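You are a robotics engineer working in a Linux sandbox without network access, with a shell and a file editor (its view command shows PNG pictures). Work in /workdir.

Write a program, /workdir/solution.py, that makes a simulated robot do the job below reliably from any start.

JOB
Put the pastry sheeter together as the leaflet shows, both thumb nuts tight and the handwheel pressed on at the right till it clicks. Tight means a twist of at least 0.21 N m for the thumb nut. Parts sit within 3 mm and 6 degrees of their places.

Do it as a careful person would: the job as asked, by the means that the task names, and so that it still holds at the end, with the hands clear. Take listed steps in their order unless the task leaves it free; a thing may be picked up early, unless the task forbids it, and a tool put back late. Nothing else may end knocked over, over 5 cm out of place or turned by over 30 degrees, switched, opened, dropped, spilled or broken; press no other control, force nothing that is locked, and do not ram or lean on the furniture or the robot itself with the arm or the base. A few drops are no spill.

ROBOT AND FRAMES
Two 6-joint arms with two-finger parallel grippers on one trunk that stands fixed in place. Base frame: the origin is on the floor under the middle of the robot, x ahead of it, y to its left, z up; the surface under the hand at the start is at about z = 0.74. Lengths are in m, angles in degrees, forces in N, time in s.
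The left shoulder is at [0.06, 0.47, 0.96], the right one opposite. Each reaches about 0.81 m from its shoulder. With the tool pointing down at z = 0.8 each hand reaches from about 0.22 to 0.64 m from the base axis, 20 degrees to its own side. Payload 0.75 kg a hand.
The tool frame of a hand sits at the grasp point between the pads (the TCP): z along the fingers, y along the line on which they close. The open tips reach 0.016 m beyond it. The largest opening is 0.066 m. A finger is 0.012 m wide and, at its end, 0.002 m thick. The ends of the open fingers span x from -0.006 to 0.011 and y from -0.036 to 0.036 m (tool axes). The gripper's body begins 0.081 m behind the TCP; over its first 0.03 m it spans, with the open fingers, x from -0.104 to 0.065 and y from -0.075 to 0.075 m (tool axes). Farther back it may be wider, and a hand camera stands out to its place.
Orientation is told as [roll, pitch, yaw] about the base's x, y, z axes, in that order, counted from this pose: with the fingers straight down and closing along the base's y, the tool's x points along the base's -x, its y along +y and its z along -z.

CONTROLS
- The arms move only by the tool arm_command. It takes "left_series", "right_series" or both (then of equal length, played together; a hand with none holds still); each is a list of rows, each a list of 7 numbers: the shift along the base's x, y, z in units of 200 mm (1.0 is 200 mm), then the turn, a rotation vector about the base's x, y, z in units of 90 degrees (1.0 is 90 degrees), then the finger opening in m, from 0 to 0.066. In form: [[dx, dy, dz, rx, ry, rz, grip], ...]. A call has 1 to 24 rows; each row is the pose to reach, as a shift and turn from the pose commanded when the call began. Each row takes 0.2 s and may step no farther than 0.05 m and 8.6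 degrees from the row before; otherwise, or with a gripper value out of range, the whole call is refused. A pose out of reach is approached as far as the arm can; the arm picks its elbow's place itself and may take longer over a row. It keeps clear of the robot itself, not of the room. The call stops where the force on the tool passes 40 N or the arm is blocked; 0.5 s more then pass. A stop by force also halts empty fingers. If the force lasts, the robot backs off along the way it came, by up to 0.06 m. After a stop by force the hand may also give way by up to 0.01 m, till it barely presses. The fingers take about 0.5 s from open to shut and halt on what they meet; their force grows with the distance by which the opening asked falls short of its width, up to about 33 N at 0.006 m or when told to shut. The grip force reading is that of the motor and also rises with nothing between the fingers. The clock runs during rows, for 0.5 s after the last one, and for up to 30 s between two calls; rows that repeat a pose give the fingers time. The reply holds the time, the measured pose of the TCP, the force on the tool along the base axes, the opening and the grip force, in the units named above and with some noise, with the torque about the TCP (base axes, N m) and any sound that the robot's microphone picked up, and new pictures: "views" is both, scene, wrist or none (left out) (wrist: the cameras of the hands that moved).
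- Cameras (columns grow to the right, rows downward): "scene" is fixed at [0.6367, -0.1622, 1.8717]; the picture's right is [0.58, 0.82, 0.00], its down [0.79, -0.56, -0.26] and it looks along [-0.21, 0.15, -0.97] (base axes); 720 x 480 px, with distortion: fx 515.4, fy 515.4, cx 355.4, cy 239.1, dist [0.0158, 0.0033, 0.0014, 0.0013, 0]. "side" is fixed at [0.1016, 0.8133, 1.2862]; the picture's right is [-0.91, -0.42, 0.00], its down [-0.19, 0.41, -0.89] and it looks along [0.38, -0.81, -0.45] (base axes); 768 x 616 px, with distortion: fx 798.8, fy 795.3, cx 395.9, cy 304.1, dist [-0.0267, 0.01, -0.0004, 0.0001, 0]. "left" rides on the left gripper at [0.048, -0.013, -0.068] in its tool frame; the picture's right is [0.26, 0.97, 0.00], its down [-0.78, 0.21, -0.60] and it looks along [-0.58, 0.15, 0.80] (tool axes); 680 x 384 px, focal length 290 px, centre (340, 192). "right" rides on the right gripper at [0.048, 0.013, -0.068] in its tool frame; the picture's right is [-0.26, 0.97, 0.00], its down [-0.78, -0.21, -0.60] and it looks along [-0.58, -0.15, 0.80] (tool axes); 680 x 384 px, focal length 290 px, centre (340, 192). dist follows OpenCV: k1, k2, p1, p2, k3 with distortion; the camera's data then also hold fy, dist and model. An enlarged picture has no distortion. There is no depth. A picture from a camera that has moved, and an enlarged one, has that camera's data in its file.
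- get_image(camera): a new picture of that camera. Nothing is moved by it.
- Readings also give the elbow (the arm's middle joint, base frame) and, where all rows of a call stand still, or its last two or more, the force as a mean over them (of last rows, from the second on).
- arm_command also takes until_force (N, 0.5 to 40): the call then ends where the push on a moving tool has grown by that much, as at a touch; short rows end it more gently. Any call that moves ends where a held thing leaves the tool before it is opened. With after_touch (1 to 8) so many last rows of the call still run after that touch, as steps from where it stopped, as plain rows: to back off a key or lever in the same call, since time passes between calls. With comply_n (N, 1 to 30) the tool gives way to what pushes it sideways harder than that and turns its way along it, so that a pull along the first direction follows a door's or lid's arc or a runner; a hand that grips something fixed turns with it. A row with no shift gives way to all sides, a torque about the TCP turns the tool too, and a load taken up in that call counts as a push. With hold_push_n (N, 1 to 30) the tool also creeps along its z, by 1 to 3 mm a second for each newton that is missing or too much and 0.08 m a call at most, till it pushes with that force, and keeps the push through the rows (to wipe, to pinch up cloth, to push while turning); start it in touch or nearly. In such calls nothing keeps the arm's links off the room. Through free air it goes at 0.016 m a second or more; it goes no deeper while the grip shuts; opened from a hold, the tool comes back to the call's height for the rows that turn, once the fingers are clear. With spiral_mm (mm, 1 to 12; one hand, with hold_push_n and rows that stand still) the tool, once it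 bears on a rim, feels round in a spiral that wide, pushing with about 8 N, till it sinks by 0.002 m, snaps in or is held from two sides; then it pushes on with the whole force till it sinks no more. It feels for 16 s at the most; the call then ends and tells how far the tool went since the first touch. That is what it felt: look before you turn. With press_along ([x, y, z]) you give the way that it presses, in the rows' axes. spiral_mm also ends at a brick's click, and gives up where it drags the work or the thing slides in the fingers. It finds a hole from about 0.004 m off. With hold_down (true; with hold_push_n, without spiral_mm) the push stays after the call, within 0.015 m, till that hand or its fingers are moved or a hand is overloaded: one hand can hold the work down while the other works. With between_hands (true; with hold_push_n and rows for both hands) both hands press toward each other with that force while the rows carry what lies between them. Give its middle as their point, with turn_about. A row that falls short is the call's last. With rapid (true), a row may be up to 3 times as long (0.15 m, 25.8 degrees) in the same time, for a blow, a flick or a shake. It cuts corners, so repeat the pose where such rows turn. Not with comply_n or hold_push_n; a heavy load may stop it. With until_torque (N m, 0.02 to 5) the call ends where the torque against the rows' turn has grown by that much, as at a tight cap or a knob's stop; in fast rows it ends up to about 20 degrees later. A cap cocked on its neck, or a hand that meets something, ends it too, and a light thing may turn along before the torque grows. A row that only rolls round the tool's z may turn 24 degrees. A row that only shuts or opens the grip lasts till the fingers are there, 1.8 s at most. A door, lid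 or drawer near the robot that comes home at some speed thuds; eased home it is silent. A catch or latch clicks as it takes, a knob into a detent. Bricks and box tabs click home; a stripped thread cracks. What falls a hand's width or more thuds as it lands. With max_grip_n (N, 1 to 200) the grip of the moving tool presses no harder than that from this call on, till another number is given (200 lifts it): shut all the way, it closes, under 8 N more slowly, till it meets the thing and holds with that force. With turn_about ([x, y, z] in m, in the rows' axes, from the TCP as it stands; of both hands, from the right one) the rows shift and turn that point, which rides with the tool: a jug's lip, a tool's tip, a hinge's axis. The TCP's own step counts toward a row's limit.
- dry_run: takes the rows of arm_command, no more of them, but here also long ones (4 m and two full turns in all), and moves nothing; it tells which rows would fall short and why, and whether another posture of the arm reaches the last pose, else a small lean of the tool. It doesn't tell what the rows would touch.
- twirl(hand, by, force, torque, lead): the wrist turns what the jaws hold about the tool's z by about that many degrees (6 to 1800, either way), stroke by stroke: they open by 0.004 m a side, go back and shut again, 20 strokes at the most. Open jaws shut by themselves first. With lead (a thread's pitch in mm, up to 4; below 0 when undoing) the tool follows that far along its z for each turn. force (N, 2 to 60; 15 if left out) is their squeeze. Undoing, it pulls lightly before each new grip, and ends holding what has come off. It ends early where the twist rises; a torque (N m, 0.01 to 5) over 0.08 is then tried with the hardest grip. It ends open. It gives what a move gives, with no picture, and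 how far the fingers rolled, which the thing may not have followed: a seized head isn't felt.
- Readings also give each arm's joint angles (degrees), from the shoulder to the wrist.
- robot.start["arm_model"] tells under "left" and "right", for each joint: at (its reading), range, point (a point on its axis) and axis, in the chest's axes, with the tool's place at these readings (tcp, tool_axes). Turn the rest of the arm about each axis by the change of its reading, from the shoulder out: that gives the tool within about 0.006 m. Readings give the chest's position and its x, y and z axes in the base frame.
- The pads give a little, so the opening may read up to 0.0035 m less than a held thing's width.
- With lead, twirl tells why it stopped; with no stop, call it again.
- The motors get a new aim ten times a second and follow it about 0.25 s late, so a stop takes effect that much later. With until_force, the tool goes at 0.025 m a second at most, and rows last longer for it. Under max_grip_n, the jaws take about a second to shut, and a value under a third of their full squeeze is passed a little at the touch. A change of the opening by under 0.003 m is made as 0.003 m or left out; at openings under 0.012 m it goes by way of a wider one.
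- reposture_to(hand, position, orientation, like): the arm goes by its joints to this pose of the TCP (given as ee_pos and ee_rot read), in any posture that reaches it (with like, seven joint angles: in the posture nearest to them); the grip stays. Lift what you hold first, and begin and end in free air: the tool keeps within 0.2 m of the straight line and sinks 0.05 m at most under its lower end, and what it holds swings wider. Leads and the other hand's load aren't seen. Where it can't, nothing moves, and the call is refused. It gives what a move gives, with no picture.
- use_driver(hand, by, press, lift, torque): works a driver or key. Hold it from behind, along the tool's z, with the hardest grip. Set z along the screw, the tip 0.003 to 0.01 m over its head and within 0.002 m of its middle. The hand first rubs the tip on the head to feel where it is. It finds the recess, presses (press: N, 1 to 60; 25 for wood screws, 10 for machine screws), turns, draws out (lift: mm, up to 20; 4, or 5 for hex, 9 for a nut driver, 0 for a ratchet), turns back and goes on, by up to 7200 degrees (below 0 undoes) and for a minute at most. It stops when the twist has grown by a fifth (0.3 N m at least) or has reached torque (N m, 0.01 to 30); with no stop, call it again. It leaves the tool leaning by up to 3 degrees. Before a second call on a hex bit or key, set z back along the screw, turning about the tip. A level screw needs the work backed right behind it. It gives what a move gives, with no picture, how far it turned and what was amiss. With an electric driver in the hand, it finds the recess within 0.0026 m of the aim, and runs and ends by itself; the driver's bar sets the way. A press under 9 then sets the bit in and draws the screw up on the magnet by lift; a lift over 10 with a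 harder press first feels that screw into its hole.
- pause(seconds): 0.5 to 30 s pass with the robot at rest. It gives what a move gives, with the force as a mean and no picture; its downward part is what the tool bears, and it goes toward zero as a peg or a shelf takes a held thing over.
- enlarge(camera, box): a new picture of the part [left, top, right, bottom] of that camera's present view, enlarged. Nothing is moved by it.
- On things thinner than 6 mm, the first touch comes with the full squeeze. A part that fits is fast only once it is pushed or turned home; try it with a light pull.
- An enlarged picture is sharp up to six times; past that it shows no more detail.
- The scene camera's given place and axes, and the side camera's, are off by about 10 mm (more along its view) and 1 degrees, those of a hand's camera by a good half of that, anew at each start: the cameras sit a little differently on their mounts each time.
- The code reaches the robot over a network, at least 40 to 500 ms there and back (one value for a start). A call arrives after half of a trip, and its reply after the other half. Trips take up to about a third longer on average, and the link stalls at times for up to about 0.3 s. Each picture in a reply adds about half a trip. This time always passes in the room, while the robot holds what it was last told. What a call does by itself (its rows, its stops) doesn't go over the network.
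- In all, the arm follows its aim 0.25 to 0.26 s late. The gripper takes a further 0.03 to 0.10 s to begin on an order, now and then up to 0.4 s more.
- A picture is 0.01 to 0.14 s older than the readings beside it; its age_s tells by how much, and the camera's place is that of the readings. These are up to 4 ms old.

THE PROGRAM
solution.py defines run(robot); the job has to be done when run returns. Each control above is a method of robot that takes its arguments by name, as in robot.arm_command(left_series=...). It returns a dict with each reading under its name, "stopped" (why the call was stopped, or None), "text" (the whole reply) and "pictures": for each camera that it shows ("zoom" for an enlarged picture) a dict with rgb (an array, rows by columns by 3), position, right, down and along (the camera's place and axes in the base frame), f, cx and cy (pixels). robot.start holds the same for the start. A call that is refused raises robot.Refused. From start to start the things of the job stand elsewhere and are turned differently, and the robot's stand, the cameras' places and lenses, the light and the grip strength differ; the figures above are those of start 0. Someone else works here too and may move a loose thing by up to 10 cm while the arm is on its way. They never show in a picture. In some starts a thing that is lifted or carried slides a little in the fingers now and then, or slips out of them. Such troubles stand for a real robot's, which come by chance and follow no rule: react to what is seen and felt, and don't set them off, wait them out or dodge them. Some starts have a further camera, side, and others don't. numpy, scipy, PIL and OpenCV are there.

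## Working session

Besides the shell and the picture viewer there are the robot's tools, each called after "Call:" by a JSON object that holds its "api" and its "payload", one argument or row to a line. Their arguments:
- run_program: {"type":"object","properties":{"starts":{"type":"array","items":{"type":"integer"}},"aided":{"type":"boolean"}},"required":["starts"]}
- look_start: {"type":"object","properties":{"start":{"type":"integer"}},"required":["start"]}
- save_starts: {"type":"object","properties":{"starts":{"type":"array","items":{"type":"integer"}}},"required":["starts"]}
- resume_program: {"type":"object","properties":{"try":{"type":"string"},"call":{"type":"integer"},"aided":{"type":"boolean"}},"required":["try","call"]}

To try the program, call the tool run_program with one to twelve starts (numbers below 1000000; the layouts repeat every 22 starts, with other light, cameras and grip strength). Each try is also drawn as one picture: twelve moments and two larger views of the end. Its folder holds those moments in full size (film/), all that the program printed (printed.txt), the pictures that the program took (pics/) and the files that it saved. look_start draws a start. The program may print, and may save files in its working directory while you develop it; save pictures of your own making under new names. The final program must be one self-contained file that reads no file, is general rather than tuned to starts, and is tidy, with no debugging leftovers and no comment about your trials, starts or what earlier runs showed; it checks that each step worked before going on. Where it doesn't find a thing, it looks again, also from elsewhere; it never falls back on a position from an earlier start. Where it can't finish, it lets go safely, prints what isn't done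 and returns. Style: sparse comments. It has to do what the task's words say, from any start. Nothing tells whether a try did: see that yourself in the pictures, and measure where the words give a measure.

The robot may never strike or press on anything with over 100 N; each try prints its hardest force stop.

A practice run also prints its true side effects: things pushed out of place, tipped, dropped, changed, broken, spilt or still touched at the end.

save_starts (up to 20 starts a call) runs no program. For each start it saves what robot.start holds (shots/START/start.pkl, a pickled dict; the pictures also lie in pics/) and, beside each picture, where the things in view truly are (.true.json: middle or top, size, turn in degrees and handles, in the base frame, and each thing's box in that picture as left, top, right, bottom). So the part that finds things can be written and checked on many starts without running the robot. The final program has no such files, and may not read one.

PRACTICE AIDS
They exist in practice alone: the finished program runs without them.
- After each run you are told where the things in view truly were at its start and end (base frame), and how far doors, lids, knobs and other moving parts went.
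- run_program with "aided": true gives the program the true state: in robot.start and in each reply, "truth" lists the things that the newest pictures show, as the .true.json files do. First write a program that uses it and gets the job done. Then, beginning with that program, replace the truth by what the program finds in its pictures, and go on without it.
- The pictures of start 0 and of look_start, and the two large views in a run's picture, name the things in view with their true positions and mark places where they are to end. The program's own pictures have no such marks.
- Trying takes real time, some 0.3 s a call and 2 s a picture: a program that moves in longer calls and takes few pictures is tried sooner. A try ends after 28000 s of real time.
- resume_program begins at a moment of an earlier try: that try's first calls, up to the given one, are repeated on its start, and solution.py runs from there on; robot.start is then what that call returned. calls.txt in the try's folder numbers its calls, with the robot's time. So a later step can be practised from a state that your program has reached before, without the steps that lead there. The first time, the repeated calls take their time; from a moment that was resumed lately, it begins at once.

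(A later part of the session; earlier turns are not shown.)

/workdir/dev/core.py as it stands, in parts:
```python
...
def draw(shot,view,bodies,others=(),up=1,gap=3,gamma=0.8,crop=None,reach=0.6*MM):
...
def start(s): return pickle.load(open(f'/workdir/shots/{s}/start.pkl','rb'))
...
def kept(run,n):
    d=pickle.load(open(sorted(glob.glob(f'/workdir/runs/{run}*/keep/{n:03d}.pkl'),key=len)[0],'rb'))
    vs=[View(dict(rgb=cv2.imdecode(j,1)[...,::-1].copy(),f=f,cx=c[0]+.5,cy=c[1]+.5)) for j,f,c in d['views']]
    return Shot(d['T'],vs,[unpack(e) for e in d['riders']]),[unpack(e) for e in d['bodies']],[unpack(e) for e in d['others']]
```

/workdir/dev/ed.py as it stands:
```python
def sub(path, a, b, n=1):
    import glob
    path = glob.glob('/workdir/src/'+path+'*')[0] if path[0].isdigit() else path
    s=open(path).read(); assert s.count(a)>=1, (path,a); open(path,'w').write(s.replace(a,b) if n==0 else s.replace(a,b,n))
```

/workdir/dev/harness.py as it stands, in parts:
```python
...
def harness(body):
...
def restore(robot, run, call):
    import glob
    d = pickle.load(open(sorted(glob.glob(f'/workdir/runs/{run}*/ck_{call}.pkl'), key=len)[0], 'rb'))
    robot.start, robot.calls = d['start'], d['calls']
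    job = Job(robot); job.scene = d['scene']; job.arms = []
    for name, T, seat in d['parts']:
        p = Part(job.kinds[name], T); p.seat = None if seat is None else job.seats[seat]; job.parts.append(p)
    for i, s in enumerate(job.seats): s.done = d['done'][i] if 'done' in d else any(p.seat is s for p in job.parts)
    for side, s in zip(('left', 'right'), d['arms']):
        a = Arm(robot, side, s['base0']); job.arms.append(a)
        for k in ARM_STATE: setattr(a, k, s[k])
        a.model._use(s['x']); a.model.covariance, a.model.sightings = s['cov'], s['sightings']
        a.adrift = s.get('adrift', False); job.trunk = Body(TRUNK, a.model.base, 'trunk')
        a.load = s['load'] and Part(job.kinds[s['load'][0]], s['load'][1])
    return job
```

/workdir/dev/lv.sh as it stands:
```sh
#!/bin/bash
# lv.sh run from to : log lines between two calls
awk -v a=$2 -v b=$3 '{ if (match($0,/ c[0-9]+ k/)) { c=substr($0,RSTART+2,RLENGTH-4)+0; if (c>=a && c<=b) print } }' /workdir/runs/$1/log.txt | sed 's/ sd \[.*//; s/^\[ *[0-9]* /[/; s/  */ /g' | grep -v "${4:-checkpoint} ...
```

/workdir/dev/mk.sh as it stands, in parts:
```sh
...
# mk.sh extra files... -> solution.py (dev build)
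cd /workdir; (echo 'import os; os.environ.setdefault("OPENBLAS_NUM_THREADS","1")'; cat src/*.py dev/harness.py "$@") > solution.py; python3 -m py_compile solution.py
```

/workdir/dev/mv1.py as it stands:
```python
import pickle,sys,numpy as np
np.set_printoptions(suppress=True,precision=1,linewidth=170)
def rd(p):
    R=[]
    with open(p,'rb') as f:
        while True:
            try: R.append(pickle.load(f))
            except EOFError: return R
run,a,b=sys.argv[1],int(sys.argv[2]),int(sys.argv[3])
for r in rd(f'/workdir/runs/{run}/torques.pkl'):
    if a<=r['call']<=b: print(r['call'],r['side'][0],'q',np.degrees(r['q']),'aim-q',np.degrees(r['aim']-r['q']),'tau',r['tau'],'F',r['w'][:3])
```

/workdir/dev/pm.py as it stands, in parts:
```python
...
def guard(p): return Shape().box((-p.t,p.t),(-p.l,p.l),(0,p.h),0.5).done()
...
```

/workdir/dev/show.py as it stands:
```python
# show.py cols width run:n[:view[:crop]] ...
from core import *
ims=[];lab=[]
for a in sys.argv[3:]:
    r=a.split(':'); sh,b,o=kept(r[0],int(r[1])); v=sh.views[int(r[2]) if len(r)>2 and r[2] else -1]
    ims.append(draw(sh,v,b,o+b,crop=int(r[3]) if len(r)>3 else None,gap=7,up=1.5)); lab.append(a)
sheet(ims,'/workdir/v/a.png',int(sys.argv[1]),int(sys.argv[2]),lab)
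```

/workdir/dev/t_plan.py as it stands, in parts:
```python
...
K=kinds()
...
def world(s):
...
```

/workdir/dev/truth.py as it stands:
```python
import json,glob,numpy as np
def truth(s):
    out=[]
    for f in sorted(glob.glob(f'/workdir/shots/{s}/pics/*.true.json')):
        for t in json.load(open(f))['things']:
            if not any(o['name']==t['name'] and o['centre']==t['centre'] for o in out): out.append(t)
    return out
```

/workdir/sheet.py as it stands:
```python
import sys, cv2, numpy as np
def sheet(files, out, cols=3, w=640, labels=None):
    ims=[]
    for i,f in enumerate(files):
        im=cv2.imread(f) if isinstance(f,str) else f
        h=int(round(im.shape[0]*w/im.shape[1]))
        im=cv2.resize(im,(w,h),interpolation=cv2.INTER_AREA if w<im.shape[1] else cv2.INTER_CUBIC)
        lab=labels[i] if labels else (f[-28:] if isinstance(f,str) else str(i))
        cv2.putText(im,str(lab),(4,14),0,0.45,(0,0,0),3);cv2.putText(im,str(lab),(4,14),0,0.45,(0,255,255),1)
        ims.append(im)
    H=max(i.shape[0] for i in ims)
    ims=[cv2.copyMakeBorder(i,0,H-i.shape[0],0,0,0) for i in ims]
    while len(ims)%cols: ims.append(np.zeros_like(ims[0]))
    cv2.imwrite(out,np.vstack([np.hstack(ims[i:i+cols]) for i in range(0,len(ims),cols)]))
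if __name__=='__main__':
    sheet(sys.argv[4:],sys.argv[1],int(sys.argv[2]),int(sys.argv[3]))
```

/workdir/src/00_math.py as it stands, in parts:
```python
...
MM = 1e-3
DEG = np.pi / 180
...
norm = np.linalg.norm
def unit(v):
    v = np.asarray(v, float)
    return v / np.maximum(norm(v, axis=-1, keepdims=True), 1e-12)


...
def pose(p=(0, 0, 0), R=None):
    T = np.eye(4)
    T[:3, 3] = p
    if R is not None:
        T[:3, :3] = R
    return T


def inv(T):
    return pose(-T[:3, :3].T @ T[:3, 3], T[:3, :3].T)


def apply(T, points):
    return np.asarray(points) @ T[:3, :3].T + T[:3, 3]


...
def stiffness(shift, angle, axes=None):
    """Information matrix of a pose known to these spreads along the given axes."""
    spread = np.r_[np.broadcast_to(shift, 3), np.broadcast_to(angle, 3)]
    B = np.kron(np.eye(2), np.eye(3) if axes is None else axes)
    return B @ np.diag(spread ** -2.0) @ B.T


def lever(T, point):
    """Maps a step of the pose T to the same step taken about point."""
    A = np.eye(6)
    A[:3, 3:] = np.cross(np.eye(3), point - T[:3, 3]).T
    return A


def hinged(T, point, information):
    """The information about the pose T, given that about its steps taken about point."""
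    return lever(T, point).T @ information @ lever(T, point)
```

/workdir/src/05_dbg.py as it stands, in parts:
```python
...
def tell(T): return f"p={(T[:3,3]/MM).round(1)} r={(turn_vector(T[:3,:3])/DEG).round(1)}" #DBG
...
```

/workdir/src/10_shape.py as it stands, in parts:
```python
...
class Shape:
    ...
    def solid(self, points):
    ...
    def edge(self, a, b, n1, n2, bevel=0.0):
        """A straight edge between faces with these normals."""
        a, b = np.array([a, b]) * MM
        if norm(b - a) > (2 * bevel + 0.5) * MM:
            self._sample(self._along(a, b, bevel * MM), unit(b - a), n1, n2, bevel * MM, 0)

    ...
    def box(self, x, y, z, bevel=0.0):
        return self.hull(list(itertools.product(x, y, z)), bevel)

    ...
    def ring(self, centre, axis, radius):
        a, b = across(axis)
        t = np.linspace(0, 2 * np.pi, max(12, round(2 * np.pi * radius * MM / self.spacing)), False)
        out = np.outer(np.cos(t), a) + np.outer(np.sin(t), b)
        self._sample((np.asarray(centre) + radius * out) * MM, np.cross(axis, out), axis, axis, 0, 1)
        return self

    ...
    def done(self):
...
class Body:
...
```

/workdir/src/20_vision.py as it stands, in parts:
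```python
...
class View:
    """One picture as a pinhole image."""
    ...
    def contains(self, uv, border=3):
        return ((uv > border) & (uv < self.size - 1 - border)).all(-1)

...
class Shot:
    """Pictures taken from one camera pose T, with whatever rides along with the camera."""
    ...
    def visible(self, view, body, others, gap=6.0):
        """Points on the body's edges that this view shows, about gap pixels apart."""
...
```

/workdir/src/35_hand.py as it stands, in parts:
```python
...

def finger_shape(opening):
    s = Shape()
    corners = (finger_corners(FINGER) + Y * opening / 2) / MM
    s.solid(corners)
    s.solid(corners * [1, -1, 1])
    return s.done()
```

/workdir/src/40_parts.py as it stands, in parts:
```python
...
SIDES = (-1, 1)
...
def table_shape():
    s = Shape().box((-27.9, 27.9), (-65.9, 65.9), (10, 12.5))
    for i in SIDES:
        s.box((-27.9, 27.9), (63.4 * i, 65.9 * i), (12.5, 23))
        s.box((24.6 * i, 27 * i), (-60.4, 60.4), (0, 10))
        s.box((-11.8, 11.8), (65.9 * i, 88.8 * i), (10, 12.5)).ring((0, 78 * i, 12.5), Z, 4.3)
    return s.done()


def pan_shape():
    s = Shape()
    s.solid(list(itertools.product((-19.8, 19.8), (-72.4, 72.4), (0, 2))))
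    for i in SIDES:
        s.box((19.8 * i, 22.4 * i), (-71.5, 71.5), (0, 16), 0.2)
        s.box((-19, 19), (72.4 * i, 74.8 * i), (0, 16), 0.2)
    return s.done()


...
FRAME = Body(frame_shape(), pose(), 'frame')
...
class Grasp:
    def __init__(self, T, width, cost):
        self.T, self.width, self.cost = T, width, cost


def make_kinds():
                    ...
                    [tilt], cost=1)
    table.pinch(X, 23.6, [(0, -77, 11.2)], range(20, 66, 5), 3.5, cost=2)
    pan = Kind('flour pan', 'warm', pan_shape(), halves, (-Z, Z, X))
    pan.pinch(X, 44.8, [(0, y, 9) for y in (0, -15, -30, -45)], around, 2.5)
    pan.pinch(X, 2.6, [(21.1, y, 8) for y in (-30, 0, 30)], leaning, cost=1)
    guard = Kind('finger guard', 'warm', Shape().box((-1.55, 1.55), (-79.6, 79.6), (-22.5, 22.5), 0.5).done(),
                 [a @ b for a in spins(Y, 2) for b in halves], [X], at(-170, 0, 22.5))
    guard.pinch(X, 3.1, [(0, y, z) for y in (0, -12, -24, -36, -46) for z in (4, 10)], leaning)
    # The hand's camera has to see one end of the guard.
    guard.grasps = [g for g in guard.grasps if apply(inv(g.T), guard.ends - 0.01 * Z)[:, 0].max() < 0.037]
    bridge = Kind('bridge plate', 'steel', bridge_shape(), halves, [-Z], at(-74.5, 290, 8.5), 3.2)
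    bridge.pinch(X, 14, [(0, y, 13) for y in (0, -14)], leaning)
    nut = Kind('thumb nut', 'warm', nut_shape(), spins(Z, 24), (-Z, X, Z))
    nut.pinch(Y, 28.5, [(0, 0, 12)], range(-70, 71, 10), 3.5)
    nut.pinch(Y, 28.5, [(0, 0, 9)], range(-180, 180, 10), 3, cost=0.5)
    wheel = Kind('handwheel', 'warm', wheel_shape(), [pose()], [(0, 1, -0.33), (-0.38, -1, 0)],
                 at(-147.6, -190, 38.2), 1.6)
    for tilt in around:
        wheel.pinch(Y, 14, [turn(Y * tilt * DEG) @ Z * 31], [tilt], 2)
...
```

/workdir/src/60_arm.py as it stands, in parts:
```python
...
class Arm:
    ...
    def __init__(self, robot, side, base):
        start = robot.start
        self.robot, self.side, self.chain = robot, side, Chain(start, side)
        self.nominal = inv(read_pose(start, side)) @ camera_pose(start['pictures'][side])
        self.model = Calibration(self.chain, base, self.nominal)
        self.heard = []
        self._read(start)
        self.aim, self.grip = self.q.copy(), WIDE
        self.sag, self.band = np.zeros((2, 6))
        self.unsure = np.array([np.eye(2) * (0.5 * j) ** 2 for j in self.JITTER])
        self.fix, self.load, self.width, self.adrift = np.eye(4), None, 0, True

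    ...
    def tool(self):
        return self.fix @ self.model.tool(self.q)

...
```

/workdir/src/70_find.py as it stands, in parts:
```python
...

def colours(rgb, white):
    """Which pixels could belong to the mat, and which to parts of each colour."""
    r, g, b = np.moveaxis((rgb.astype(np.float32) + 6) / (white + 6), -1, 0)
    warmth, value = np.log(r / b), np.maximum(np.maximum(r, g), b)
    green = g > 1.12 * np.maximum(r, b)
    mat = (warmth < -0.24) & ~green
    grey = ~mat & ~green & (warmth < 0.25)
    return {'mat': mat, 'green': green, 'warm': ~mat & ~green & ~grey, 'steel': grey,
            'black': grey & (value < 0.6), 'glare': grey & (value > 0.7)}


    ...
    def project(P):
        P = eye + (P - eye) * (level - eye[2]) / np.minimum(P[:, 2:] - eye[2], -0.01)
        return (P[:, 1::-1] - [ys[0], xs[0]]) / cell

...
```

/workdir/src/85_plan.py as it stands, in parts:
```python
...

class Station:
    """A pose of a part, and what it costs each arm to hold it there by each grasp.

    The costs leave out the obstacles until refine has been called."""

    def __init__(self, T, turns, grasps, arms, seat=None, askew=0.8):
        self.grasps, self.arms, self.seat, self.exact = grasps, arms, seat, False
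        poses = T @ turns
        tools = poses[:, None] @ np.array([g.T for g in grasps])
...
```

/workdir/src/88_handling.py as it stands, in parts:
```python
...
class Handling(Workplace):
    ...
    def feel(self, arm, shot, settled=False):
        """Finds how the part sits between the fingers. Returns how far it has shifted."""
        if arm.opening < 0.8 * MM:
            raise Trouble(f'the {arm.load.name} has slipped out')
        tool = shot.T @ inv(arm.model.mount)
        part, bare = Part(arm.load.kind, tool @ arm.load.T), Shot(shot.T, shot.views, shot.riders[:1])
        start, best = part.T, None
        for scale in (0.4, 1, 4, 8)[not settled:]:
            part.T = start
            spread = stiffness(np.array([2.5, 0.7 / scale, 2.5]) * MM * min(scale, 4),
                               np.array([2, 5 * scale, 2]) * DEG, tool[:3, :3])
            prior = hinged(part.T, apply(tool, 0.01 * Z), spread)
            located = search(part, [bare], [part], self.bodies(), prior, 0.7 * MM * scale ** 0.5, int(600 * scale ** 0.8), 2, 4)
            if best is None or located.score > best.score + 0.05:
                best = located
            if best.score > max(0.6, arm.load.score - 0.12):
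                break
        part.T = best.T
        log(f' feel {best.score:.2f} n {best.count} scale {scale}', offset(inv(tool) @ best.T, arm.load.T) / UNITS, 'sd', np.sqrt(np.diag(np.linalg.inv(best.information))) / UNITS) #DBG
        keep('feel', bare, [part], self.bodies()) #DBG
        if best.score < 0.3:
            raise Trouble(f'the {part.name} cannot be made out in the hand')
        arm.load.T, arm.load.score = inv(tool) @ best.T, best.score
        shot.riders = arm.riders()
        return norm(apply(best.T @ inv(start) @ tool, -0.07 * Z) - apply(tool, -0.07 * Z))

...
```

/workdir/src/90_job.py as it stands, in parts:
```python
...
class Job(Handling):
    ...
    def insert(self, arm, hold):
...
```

```bash
cd /workdir; dev/lv.sh 028_start38 350 420 'checkpoint\|sight\|examine\|confirm\|==' 130; grep -h 'plan back dough' runs/0[12]*/log.txt | grep 'via 0' | grep -o 'w[0-9]* cost.*' | cut -c1-40 | awk '{print $1}' | sort | uniq -c
```

```text
[c350 k115] inspect right top block 0.84 n 453 [ 0.15 0.11 -0.58 0.17 0.54 0.17]
[c350 k116] plan back dough table: right g222 w24 cost 9.5 via 0 tilt [66, 65] open 30 rel 1 
[c355 k116] recheck dough table 0.72 0.72 n 654 p=[ -0.4 -301.8 0.1] r=[-0.3 0.1 0.4] by [-0.37 -1.82 1.21]
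[c357 k117] at grasp [ 1.05 -0.68 1.61 0.1 -0.22 -0.21]
[c358 k117] shut 23.5 of 23.6 force 30.5 [ 0.73 -0.75 1.39 0.09 -0.17 -0.32]
[c361 k117] feel 0.66 n 344 scale 1 [-10.11 3.83 -7.77 -1.58 -7.33 0.68]
[c361 k118] plan back dough table: right g224 w24 cost 6.8 via 0 tilt [58] open 30 rel 1 
[c362 k118] ! arm_command stopped in row 11 (right hand): the held thing left the tool; the commanded pose is now the measured one
[c362 k118] TROUBLE the right arm was stopped: stopped in row 11 (right hand): the held thing left the tool; the commanded pose is
[c364 k118] adrift [ 1.68 0.25 -2.98 -1.9 2.4 1.21]
[c367 k118] overview 0.70
[c368 k120] plan back dough table: right g164 w2 cost 11.3 via 1 tilt [8, 0] open 16 rel 0 p=[-125. -40. 0.] r=[0. 0. 0.]
[c370 k120] recheck dough table 0.57 0.57 n 554 p=[ 56. -286.4 9.1] r=[ -0.5 -23.9 3.6] by [-1.55 -1.31 7.23]
[c370 k120] identify 0.50 rank 1.37 vs 1.47 p=[ 54. -284.8 2.9] r=[ 0.6 -6.6 3.8]
[c370 k121] plan back dough table: right g222 w24 cost 8.0 via 0 tilt [66, 65] open 30 rel 1 
[c374 k121] recheck dough table 0.70 0.70 n 642 p=[ 54.2 -286.9 12.4] r=[ 0.6 -25.5 3.8] by [-2.11 -0.76 3.24]
[c376 k122] at grasp [ 0.33 0.73 1.56 0.02 -0.01 0. ]
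[c377 k122] shut 23.5 of 23.6 force 30.2 [ 0.63 0.66 1.66 0.11 -0.09 -0.06]
[c380 k122] feel 0.65 n 357 scale 1 [ 0.69 -0.08 1.2 0.72 0.03 -1.85]
[c380 k123] plan back dough table: right g224 w24 cost 2.5 via 0 tilt [65] open 30 rel 1 
[c383 k123] feel 0.40 n 240 scale 8 [-0.31 -6.4 0.57 3.55 2.02 3.6 ]
[c383 k124] TROUBLE the dough table has shifted in the fingers
[c385 k124] feel 0.40 n 323 scale 8 [-0.26 -1.57 0.51 0.78 0.07 0.62]
[c385 k125] plan back dough table: right g224 w24 cost 3.6 via 0 tilt [67] open 30 rel 1 
[c389 k125] feel 0.63 n 119 scale 1 [-13.18 -1.14 -4.19 0.66 -8.92 -0.04]
[c389 k126] TROUBLE the dough table has shifted in the fingers
[c391 k126] feel 0.87 n 433 scale 0.4 [-0.8 -0.78 0.93 0.23 -0.14 0.18]
[c391 k127] plan back dough table: right g224 w24 cost 3.2 via 0 tilt [58] open 30 rel 1 
[c395 k127] feel 0.82 n 365 scale 0.4 [ 0.5 -0.36 -0.07 0.23 0.13 0.05]
[c399 k130] above [ 2.21 -0.45 22.51 0.28 -0.21 -0.46]
[c400 k130] above [ 2.25 -0.45 22.94 0.4 -0.31 -0.22]
[c401 k130] above [ 1.97 -0.73 21.43 0.27 -0.11 -0.18]
[c402 k130] peck [ 2.99 1.72 21.89 1.48 -0.37 -0.4 ]
[c404 k130] feel 0.76 n 459 scale 0.4 [ 1.57 -0.93 0.71 0.11 0.4 1.28]
[c406 k131] above [ 1.46 -0.31 21.03 0.13 -0.11 -0.08]
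[c407 k131] above [ 1.08 0.14 20.19 0.6 -0.1 -0.29]
[c408 k131] above [ 1.14 -0.13 20.31 0.33 -0.17 -0.07]
[c409 k131] peck [ 4.01 1.81 20.37 1.2 -0.41 -0.05]
[c411 k131] feel 0.73 n 485 scale 0.4 [ 0.09 -0.52 -0.19 -0.11 0.02 0.93]
[c413 k132] above [ 3.17 -3.4 22.35 0.03 0.11 -0.52]
[c414 k132] above [ 4.26 -2.76 22.52 0.15 -0.48 -0.67]
[c415 k132] above [ 4.32 -2.67 22.38 0.17 -0.49 -0.46]
[c417 k132] feel 0.70 n 225 scale 0.4 [-1.02 -1.1 -0.62 0.82 -0.63 0.47]
[c418 k134] adrift [-0.41 0.25 -1.17 -0.19 0.34 0.8 ]
[c418 k134] above [ 5.64 -2.71 21.75 0.11 -0.06 -0.49]
[c419 k134] above [ 5.65 -3.21 21.46 0.22 -0.2 -0.66]
[c420 k134] above [ 5.38 -3.17 21.83 0.26 -0.37 -0.52]
     12 w2
      7 w24
```

```bash
cd /workdir/dev; export OMP_NUM_THREADS=1; python3 show.py 2 600 028_start38:118:0 028_start38:124:0 028_start38:131:0 028_start38:133:0; python3 mv1.py 028_start38 398 409 | cut -c1-130
```

```text
398 r q [ 30.8  54.5  51.3  58.4  71.2 -98.4] aim-q [ 0.  -0.5 -0.2  1.   0.  -0. ] tau [-0.3 -0.4 -0.1 -0.1  0.2 -0. ] F [ 0.  -1
399 r q [  30.8   58.1   52.2   60.4   68.9 -102.4] aim-q [ 0.1  0.  -1.   0.4  0.3 -0.1] tau [ 1.2 -1.2  0.5  0.1  1.5 -0. ] F [-
400 r q [  30.8   58.4   51.8   60.5   69.2 -102.5] aim-q [ 0.3 -0.1 -1.   0.1  0.4  0.1] tau [ 0.4 -0.6  1.1 -0.3  1.5  0. ] F [-
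401 r q [  30.7   58.5   51.6   60.3   69.3 -102.3] aim-q [ 0.3 -0.2 -0.4  0.2  0.1  0.1] tau [ 0.3 -1.2  0.4  0.1  1.2  0. ] F [-
402 r q [  30.7   58.9   51.9   61.9   68.9 -103.7] aim-q [ 0.3  0.8 -0.3 -0.6 -0.2 -0. ] tau [-1.9 -6.8 -3.5  1.4  0.5  0. ] F [ 
405 r q [  30.8   57.9   52.1   60.5   69.4 -103.2] aim-q [ 0.2 -2.9 -0.5  0.1  0.8 -0.1] tau [-2.5  1.2 -1.1  0.1 -2.6  0.1] F [ 
406 r q [  30.7   58.6   51.4   60.5   69.6 -103.6] aim-q [ 0.3 -0.3 -0.7  0.5  0.2 -0.3] tau [ 0.7 -0.4  1.  -0.2  1.3  0.1] F [-
407 r q [  30.7   58.5   52.2   61.3   69.2 -104.4] aim-q [ 0.3 -0.2 -0.6 -0.3  0.3  0.4] tau [-1.3 -3.2 -2.4  0.9 -0.8  0. ] F [4
408 r q [  30.7   58.7   51.7   60.8   69.5 -104.1] aim-q [ 0.3 -0.3 -0.9 -0.1  0.4  0.4] tau [ 1.3  0.1  1.5 -0.2  1.6  0. ] F [-
409 r q [  30.6   59.7   50.4   61.6   69.7 -104.5] aim-q [ 0.4  0.1  0.7  0.  -0.7 -0.7] tau [ 0.3 -4.5 -0.1  0.5  2.8  0.1] F [-
```

View /workdir/v/a.png

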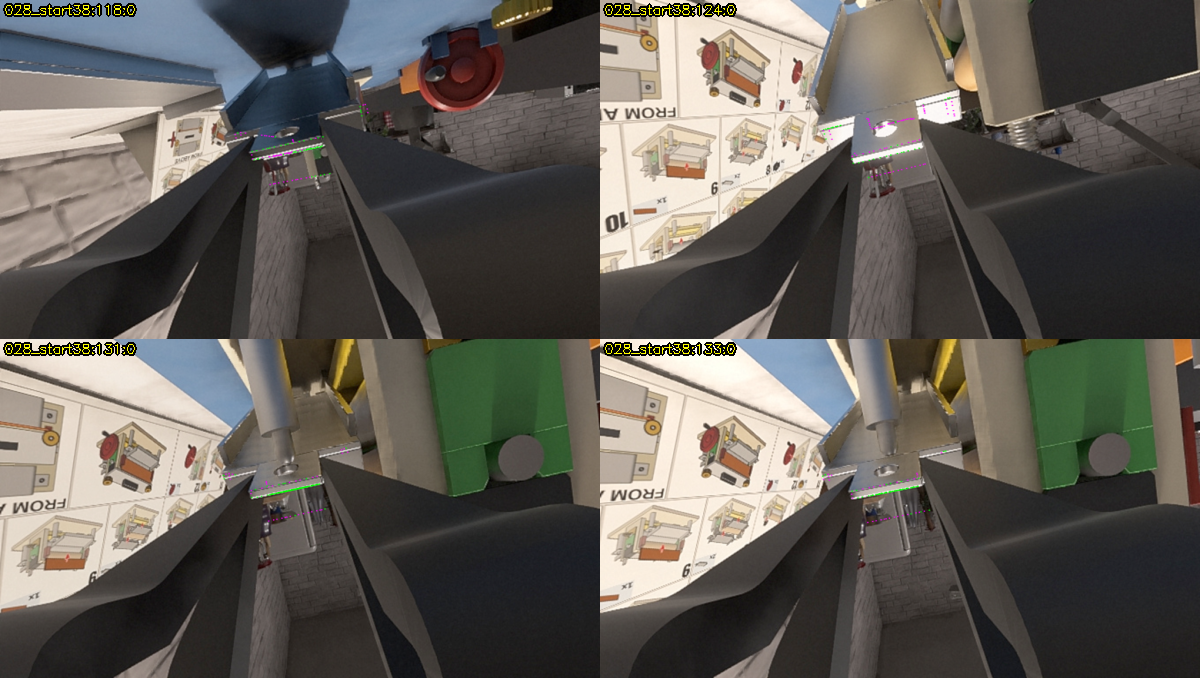

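```bash
cd /workdir/dev; export OMP_NUM_THREADS=1; ./lv.sh 028_start38 394 440 'checkpoint\|above\|peck\|feel' 130; python3 - <<'E'
from core import *
ims=[]
for n in (131,133):
    sh,b,o=kept('028_start38',n); ims.append(draw(sh,sh.views[-1],b+[FRAME],o+b,gap=7,up=1.5)); print(tell(b[0].T),len(sh.views))
sheet(ims,'/workdir/v/a.png',1,1000,['131','133'])
E
```

```text
[c395 k128] sight right wrong 0.6 score 0.23 n 621 [-0.64 -0.95 -1.44 0.37 -0.08 -0.07]
[c397 k129] sight right wrong 0.6 score 0.40 n 377 [-0.91 -0.67 0.11 -0.17 -0.22 -0.17]
[c417 k133] sight right wrong 0.6 score 0.47 n 703 [-0.93 -0.97 -0.94 0. -0.13 -0.11]
[c418 k134] adrift [-0.41 0.25 -1.17 -0.19 0.34 0.8 ]
p=[65.9  1.6 85.2] r=[ 0.9  0.7 -1.1] 2
p=[67.3 -2.5 89. ] r=[ 0.8 -0.3 -1.3] 2
```

View /workdir/v/a.png

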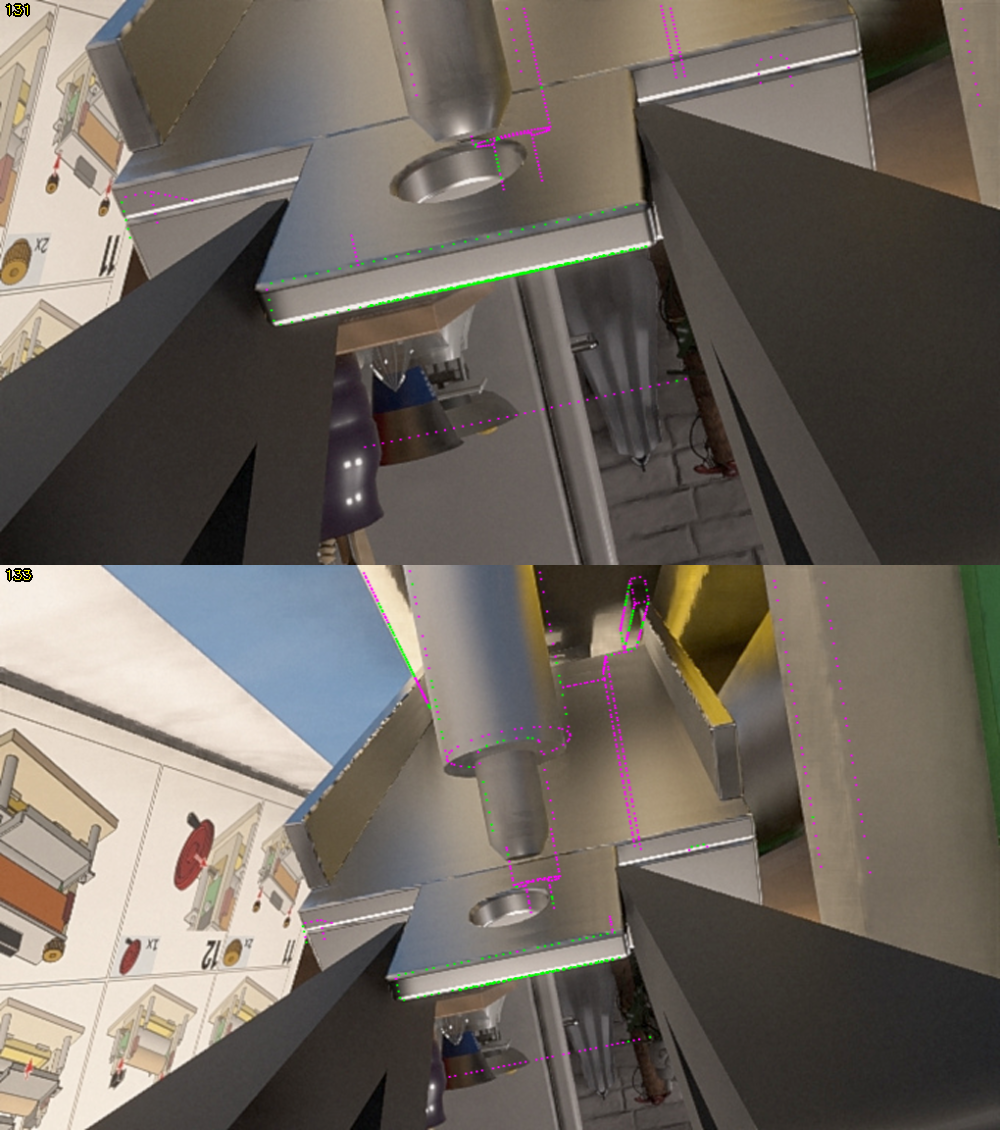

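```bash
cd /workdir; python3 - <<'E'
import sys; sys.path.insert(0,'dev')
from ed import sub
sub('40','''    s.solid(list(itertools.product((-19.8, 19.8), (-72.4, 72.4), (0, 2))))
    for i in SIDES:
        s.box((19.8 * i, 22.4 * i), (-71.5, 71.5), (0, 16), 0.2)
        s.box((-19, 19), (72.4 * i, 74.8 * i), (0, 16), 0.2)
    return s.done()
''','''    s.solid(list(itertools.product((-19.3, 19.3), (-71.9, 71.9), (0, 2))))
    for i, (out, half, along) in itertools.product(SIDES, ((X, 22.3, 71.9 * Y), (Y, 74.9, 19.3 * X))):
        foot = np.outer(SIDES, along) + i * half * out
        rim, wall = foot + 15.9 * Z, 3 * i * out
        s.solid(np.vstack([foot, rim, foot - wall, rim - wall]))
        s.edge(*foot, -Z, i * out, 2.6)
        s.edge(*rim, Z, i * out, 0.9)
        s.edge(*rim - wall, Z, -i * out, 1.3)
    return s.done()
''')
sub('40','''.ring((0, 78 * i, 12.5), Z, 4.3)
''','''
        s.ring((0, 78 * i, 12.5), Z, 4.3).ring((0, 78 * i, 10), Z, 4.6)
''')
sub('40','''    # The hand's camera has to see one end of the guard.
    guard.grasps = [g for g in guard.grasps if apply(inv(g.T), guard.ends - 0.01 * Z)[:, 0].max() < 0.037]
''','')
sub('40','''        self.T, self.width, self.cost = T, width, cost
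''','''        self.T, self.width, self.cost, self.doubts = T, width, cost, {}
''')
sub('35','''def finger_shape(opening):''','''@functools.cache
def finger_shape(opening):''')
sub('60','''        self.heard = []
''','''        self.view, self.heard = View(start['pictures'][side]), []
''')
sub('85','''class Station:''','''def blindness(arm, kind, grasp):
    """How uncertain the hand's camera leaves the ends of a part that is held by this grasp."""
    if arm not in grasp.doubts:
        fingers = Body(finger_shape(grasp.width), inv(arm.model.mount), margin=2.5 * MM)
        shot = Shot(grasp.T @ arm.model.mount, [arm.view], [fingers])
        P, t = shot.visible(arm.view, Body(kind.shape, pose()), (), 3)
        keep = arm.view.contains(arm.view.project(apply(inv(shot.T), P)), 15)
        sight = P[keep] - shot.T[:3, 3]
        g = unit(np.cross(t[keep], sight)) * arm.view.f / norm(sight, axis=1, keepdims=True)
        J = np.hstack([g, np.cross(P[keep], g)]) / 3
        covariance = np.linalg.inv(J.T @ J + gripped(pose(), grasp.T, 1))
        slopes = [lever(pose(), end)[:3] for end in kind.ends]
        grasp.doubts[arm] = np.sqrt(max(np.linalg.eigvalsh(A @ covariance @ A.T)[-1] for A in slopes)), keep.sum()
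    return grasp.doubts[arm]


class Station:''')
sub('70','''def colours(rgb, white):''','''def gripped(T, tool, scale):
    """What is known of the pose T of a part between the fingers; scale widens the ways it can slip."""
    shift, angle = np.array([2.5, 0.7 / scale, 2.5]) * MM * min(scale, 4), np.array([2, 5 * scale, 2]) * DEG
    return hinged(T, apply(tool, 0.01 * Z), stiffness(shift, angle, tool[:3, :3]))


def colours(rgb, white):''')
sub('88','''            spread = stiffness(np.array([2.5, 0.7 / scale, 2.5]) * MM * min(scale, 4),
                               np.array([2, 5 * scale, 2]) * DEG, tool[:3, :3])
            prior = hinged(part.T, apply(tool, 0.01 * Z), spread)
''','''            prior = gripped(start, tool, scale)
''')
sub('dev/harness.py','''    job = Job(robot); job.scene''','''    for side in ('left', 'right'): robot.start['pictures'][side]['rgb'] = np.zeros((384, 680, 3), np.uint8)
    job = Job(robot); job.scene''')
E
python3 --version; cd dev; export OMP_NUM_THREADS=1; cat > t_bl.py <<'E'
from t_plan import *
w=world(0); a=w.arms[0]
for k in K.values():
    t0=time.time(); d=np.array([blindness(a,k,g) for g in k.grasps]); wd=np.array([round(g.width/MM) for g in k.grasps])
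    for x in np.unique(wd):
        print(k.name,x,(wd==x).sum(),'doubt',np.percentile(d[wd==x,0]/MM,[0,25,50,75,90,100]),'n',np.percentile(d[wd==x,1],[0,10,50,100]).round())
    if k.name=='dough table':
        for i in list(range(126,204,7))+list(range(204,224)): print('   ',i,wd[i],round(np.degrees(np.arccos(-k.grasps[i].T[2,2]))),'camz',round((k.grasps[i].T@a.model.mount)[2,3]/MM),round(d[i,0]/MM,2),d[i,1],end=';')
        print()
    if k.name=='wooden roller': print('g28',d[28]*[1e3,1], blindness(w.arms[1],k,k.grasps[28]))
print(time.time()-t0)
E
python3 t_bl.py
```

```text
Python 3.13.15
lower bearing 21 144 doubt [0.32 0.39 0.45 0.52 0.56 0.83] n [201. 252. 341. 508.]
lower bearing 34 96 doubt [0.25 0.31 0.38 0.47 0.56 0.9 ] n [154. 270. 386. 525.]
gap block 21 288 doubt [0.23 0.31 0.37 0.45 0.53 0.83] n [236. 324. 440. 660.]
gap block 34 96 doubt [0.19 0.26 0.34 0.42 0.46 0.97] n [183. 278. 418. 592.]
top block 21 288 doubt [0.34 0.42 0.47 0.52 0.58 0.85] n [170. 222. 313. 389.]
top block 34 96 doubt [0.25 0.32 0.41 0.51 0.59 1.18] n [103. 188. 279. 434.]
steel roller 37 48 doubt [ 0.49  5.1   5.98  9.1   9.95 10.07] n [  0.   0.  56. 262.]
steel roller 38 50 doubt [ 0.48  2.56  5.75  7.57  9.78 10.35] n [  0.   0.  72. 264.]
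wooden roller 37 48 doubt [ 0.39  2.67  5.82  8.33  9.21 10.98] n [  0.   0.  75. 322.]
wooden roller 38 52 doubt [0.4  2.54 4.51 7.96 9.06 9.37] n [  0.   5.  78. 326.]
g28 [9.21 0.  ] (np.float64(0.009207752076589248), np.int64(0))
dough table 2 78 doubt [0.47 0.71 1.43 2.03 2.45 5.92] n [ 80. 154. 345. 716.]
dough table 24 20 doubt [0.66 0.87 1.49 1.59 1.73 3.15] n [228. 341. 470. 521.]
dough table 56 126 doubt [0.17 0.3  0.61 0.77 0.92 1.28] n [182. 375. 558. 973.]
    126 2 60 camz 100 1.61 416.0;    133 2 50 camz 38 0.87 536.0;    140 2 40 camz 111 1.95 196.0;    147 2 30 camz 67 0.47 565.0;    154 2 20 camz 111 5.6 148.0;    161 2 10 camz 90 0.59 539.0;    168 2 10 camz 90 1.42 310.0;    175 2 20 camz 111 2.31 251.0;    182 2 30 camz 67 1.5 321.0;    189 2 40 camz 111 0.95 312.0;    196 2 50 camz 38 1.29 314.0;    203 2 60 camz 100 0.66 716.0;    204 24 20 camz 72 0.66 500.0;    205 24 20 camz 103 1.51 380.0;    206 24 25 camz 66 0.7 494.0;    207 24 25 camz 104 1.47 453.0;    208 24 30 camz 59 0.74 485.0;    209 24 30 camz 104 1.55 451.0;    210 24 35 camz 52 0.8 476.0;    211 24 35 camz 104 1.62 465.0;    212 24 40 camz 44 0.89 452.0;    213 24 40 camz 103 1.66 505.0;    214 24 45 camz 37 0.96 426.0;    215 24 45 camz 101 1.73 500.0;    216 24 50 camz 29 0.93 364.0;    217 24 50 camz 98 1.75 500.0;    218 24 55 camz 21 3.15 228.0;    219 24 55 camz 95 1.55 521.0;    220 24 60 camz 12 0.95 350.0;    221 24 60 camz 91 1.57 509.0;    222 24 65 camz 4 0.78 258.0;    223 24 65 camz 87 1.58 498.0;
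flour pan 3 48 doubt [1.23 2.52 2.64 3.11 3.44 4.94] n [ 44.  98. 152. 253.]
flour pan 45 173 doubt [0.22 0.83 1.2  1.71 2.5  9.54] n [  0. 142. 274. 620.]
finger guard 3 172 doubt [ 1.38  3.79  5.91  7.38  8.94 10.16] n [ 57.  77.  98. 174.]
bridge plate 14 36 doubt [0.5  0.58 0.75 1.29 1.58 2.92] n [151. 169. 236. 303.]
thumb nut 28 102 doubt [0.55 0.6  0.75 0.85 1.   1.09] n [109. 123. 182. 247.]
handwheel 14 42 doubt [0.55 0.63 0.65 0.67 0.67 0.68] n [374. 379. 414. 475.]
0.10867071151733398
```

```bash
cd /workdir/dev; export OMP_NUM_THREADS=1; python3 - <<'E'
from t_plan import *
w=world(0); a=w.arms[0]
for name,wd in (('steel roller',37),('wooden roller',37),('finger guard',3.1)):
    k=K[name]; rows={}
    for g in k.grasps:
        if abs(g.width/MM-wd)>.01 or g.T[1,0]<0: continue
        tip=apply(g.T,[0.003,0,0.016-(0.008 if wd>5 else 0)])/MM; tilt=round(np.degrees(np.arcsin(g.T[2,0])))
        rows.setdefault((round(tip[1]),round(tip[2])),[]).append((tilt,blindness(a,k,g)))
    for key in sorted(rows):
        if key[1]!=4: print(name[:5],key,' '.join(f'{t}:{d[0]/MM:.1f}/{d[1]}' for t,d in sorted(rows[key])))
E
./lv.sh 028_start33 165 200 'checkpoint\|sight\|above\|==' 120
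```

```text
steel (-12, 0) -45:6.8/56 -30:6.9/72 -15:6.8/75 0:2.2/113 15:5.2/102 30:6.6/33 45:9.6/5 60:10.1/0
steel (0, 0) -45:5.8/56 -30:5.9/72 -15:5.9/75 0:2.3/105 15:5.8/40 30:9.2/0 45:9.1/0 60:9.1/0
steel (12, 0) -60:1.2/237 -45:0.5/262 -30:0.7/154 -15:5.1/75 0:2.5/92 15:6.0/12 30:9.9/0 45:10.0/0
woode (-25, 0) -45:8.3/52 -30:8.3/72 -15:8.0/75 0:2.5/109 15:2.5/141 30:5.1/136 45:3.9/145 60:3.6/119
woode (0, 0) -45:5.8/56 -30:5.9/72 -15:5.9/75 0:2.7/94 15:5.8/40 30:9.2/0 45:9.1/0 60:9.1/0
woode (25, 0) -60:1.8/265 -45:0.5/321 -30:0.4/279 -15:0.8/183 0:4.4/80 15:11.0/0 30:9.5/8 45:8.4/18
finge (-46, 10) -45:2.3/128 -30:4.7/99 -15:8.0/82 0:9.4/78 15:10.0/79 30:10.2/86 45:10.0/91 60:8.8/115
finge (-36, 10) -45:2.4/127 -30:4.2/101 -15:7.3/85 0:8.7/79 15:9.2/80 30:9.4/88 45:9.2/98 60:8.1/122
finge (-24, 10) -45:2.4/132 -30:4.0/96 -15:6.5/84 0:7.8/78 15:8.4/78 30:8.6/88 45:8.3/104 60:4.0/145
finge (-12, 10) -60:2.4/104 -45:2.5/135 -30:3.8/99 -15:5.8/84 0:7.0/79 15:7.5/80 30:7.6/88 45:7.4/105 60:3.5/147
finge (0, 10) -60:2.4/101 -45:2.5/134 -30:4.2/99 -15:5.9/86 0:6.4/79 15:6.7/79 30:6.8/87 45:6.6/103 60:4.0/151
[c166 k59] inspect right lower bearing 0.81 n 686 [-0.3 0.38 -0.3 -0.29 -0. -0.4 ]
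[c166 k60] plan steel roller: left g6 w37 cost 0.9 via 0 tilt [14, 47] open 50 rel 1 
[c167 k60] adrift [ 0.64 0.19 -0.56 -0.15 0.61 0.33]
[c170 k60] recheck steel roller 0.81 0.81 n 240 p=[ 10.1 286.8 19.7] r=[-0. 0.4 -0.2] by [ 1.95 -2.92 -2.78]
[c172 k61] at grasp [-0.08 -0.08 0.31 -0.09 -0.03 0.01]
[c173 k61] shut 37.0 of 37.0 force 33.5 [-0.18 0.01 -0.39 -0.09 0.06 -0.02]
[c175 k61] feel 0.55 n 63 scale 8 [-15.83 -0.45 6.23 -0.67 1.4 -2.37]
[c175 k62] plan steel roller: left g98 w37 cost 8.2 via 1 tilt [16] open 50 rel 0 p=[-160. 218. 19.] r=[0. 0. 0.]
[c177 k62] feel 0.73 n 64 scale 4 [15.87 -0.17 -0.11 0.25 -7.56 1.5 ]
[c177 k63] TROUBLE the steel roller has shifted in the fingers
[c178 k63] feel 0.71 n 74 scale 0.4 [ 0.34 0.13 0.79 -0.04 -0.85 0.17]
[c178 k64] plan steel roller: left g98 w37 cost 1.3 via 0 tilt [45] open 50 rel 1 
[c182 k64] feel 0.64 n 74 scale 0.4 [-0.19 0.03 0.28 -0.07 -0.09 -0.04]
[c184 k66] feel 0.74 n 66 scale 0.4 [ 0.05 0.07 -0.01 0.04 -3.62 0.47]
[c187 k68] peck [-1.08 0.29 17.17 0.39 -0.01 -0.13]
[c188 k68] feel 0.78 n 66 scale 0.4 [-0.19 0.08 -0.09 0.06 -3.91 0.27]
[c189 k69] down 0 [ 3.72 -0.99 13.01 0.18 -1.37 -0.99]
[c190 k69] down 5 [ 1.16 -2.37 1.36 0.19 -0.86 -0.59]
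[c194 k70] inspect steel roller 0.73 n 206 [ 0.52 -0.15 1.02 0.91 0. 0.02]
[c196 k72] inspect steel roller 0.68 n 503 [ 1.14 -1. -0.17 0.29 0. -0.18]
[c196 k73] plan left gap block: left g164 w21 cost 0.9 via 0 tilt [31, 30] open 34 rel 2 
[c200 k73] recheck gap block 0.79 0.79 n 304 p=[-197. 425.4 -0.8] r=[-0.2 0.1 2.1] by [ 0.06 -0.59 -0.21]
[c200 k73] identify 0.79 rank 1.89 vs 1.86 p=[-196.8 425.4 -0.6] r=[-0.2 -0.3 2.2]
```

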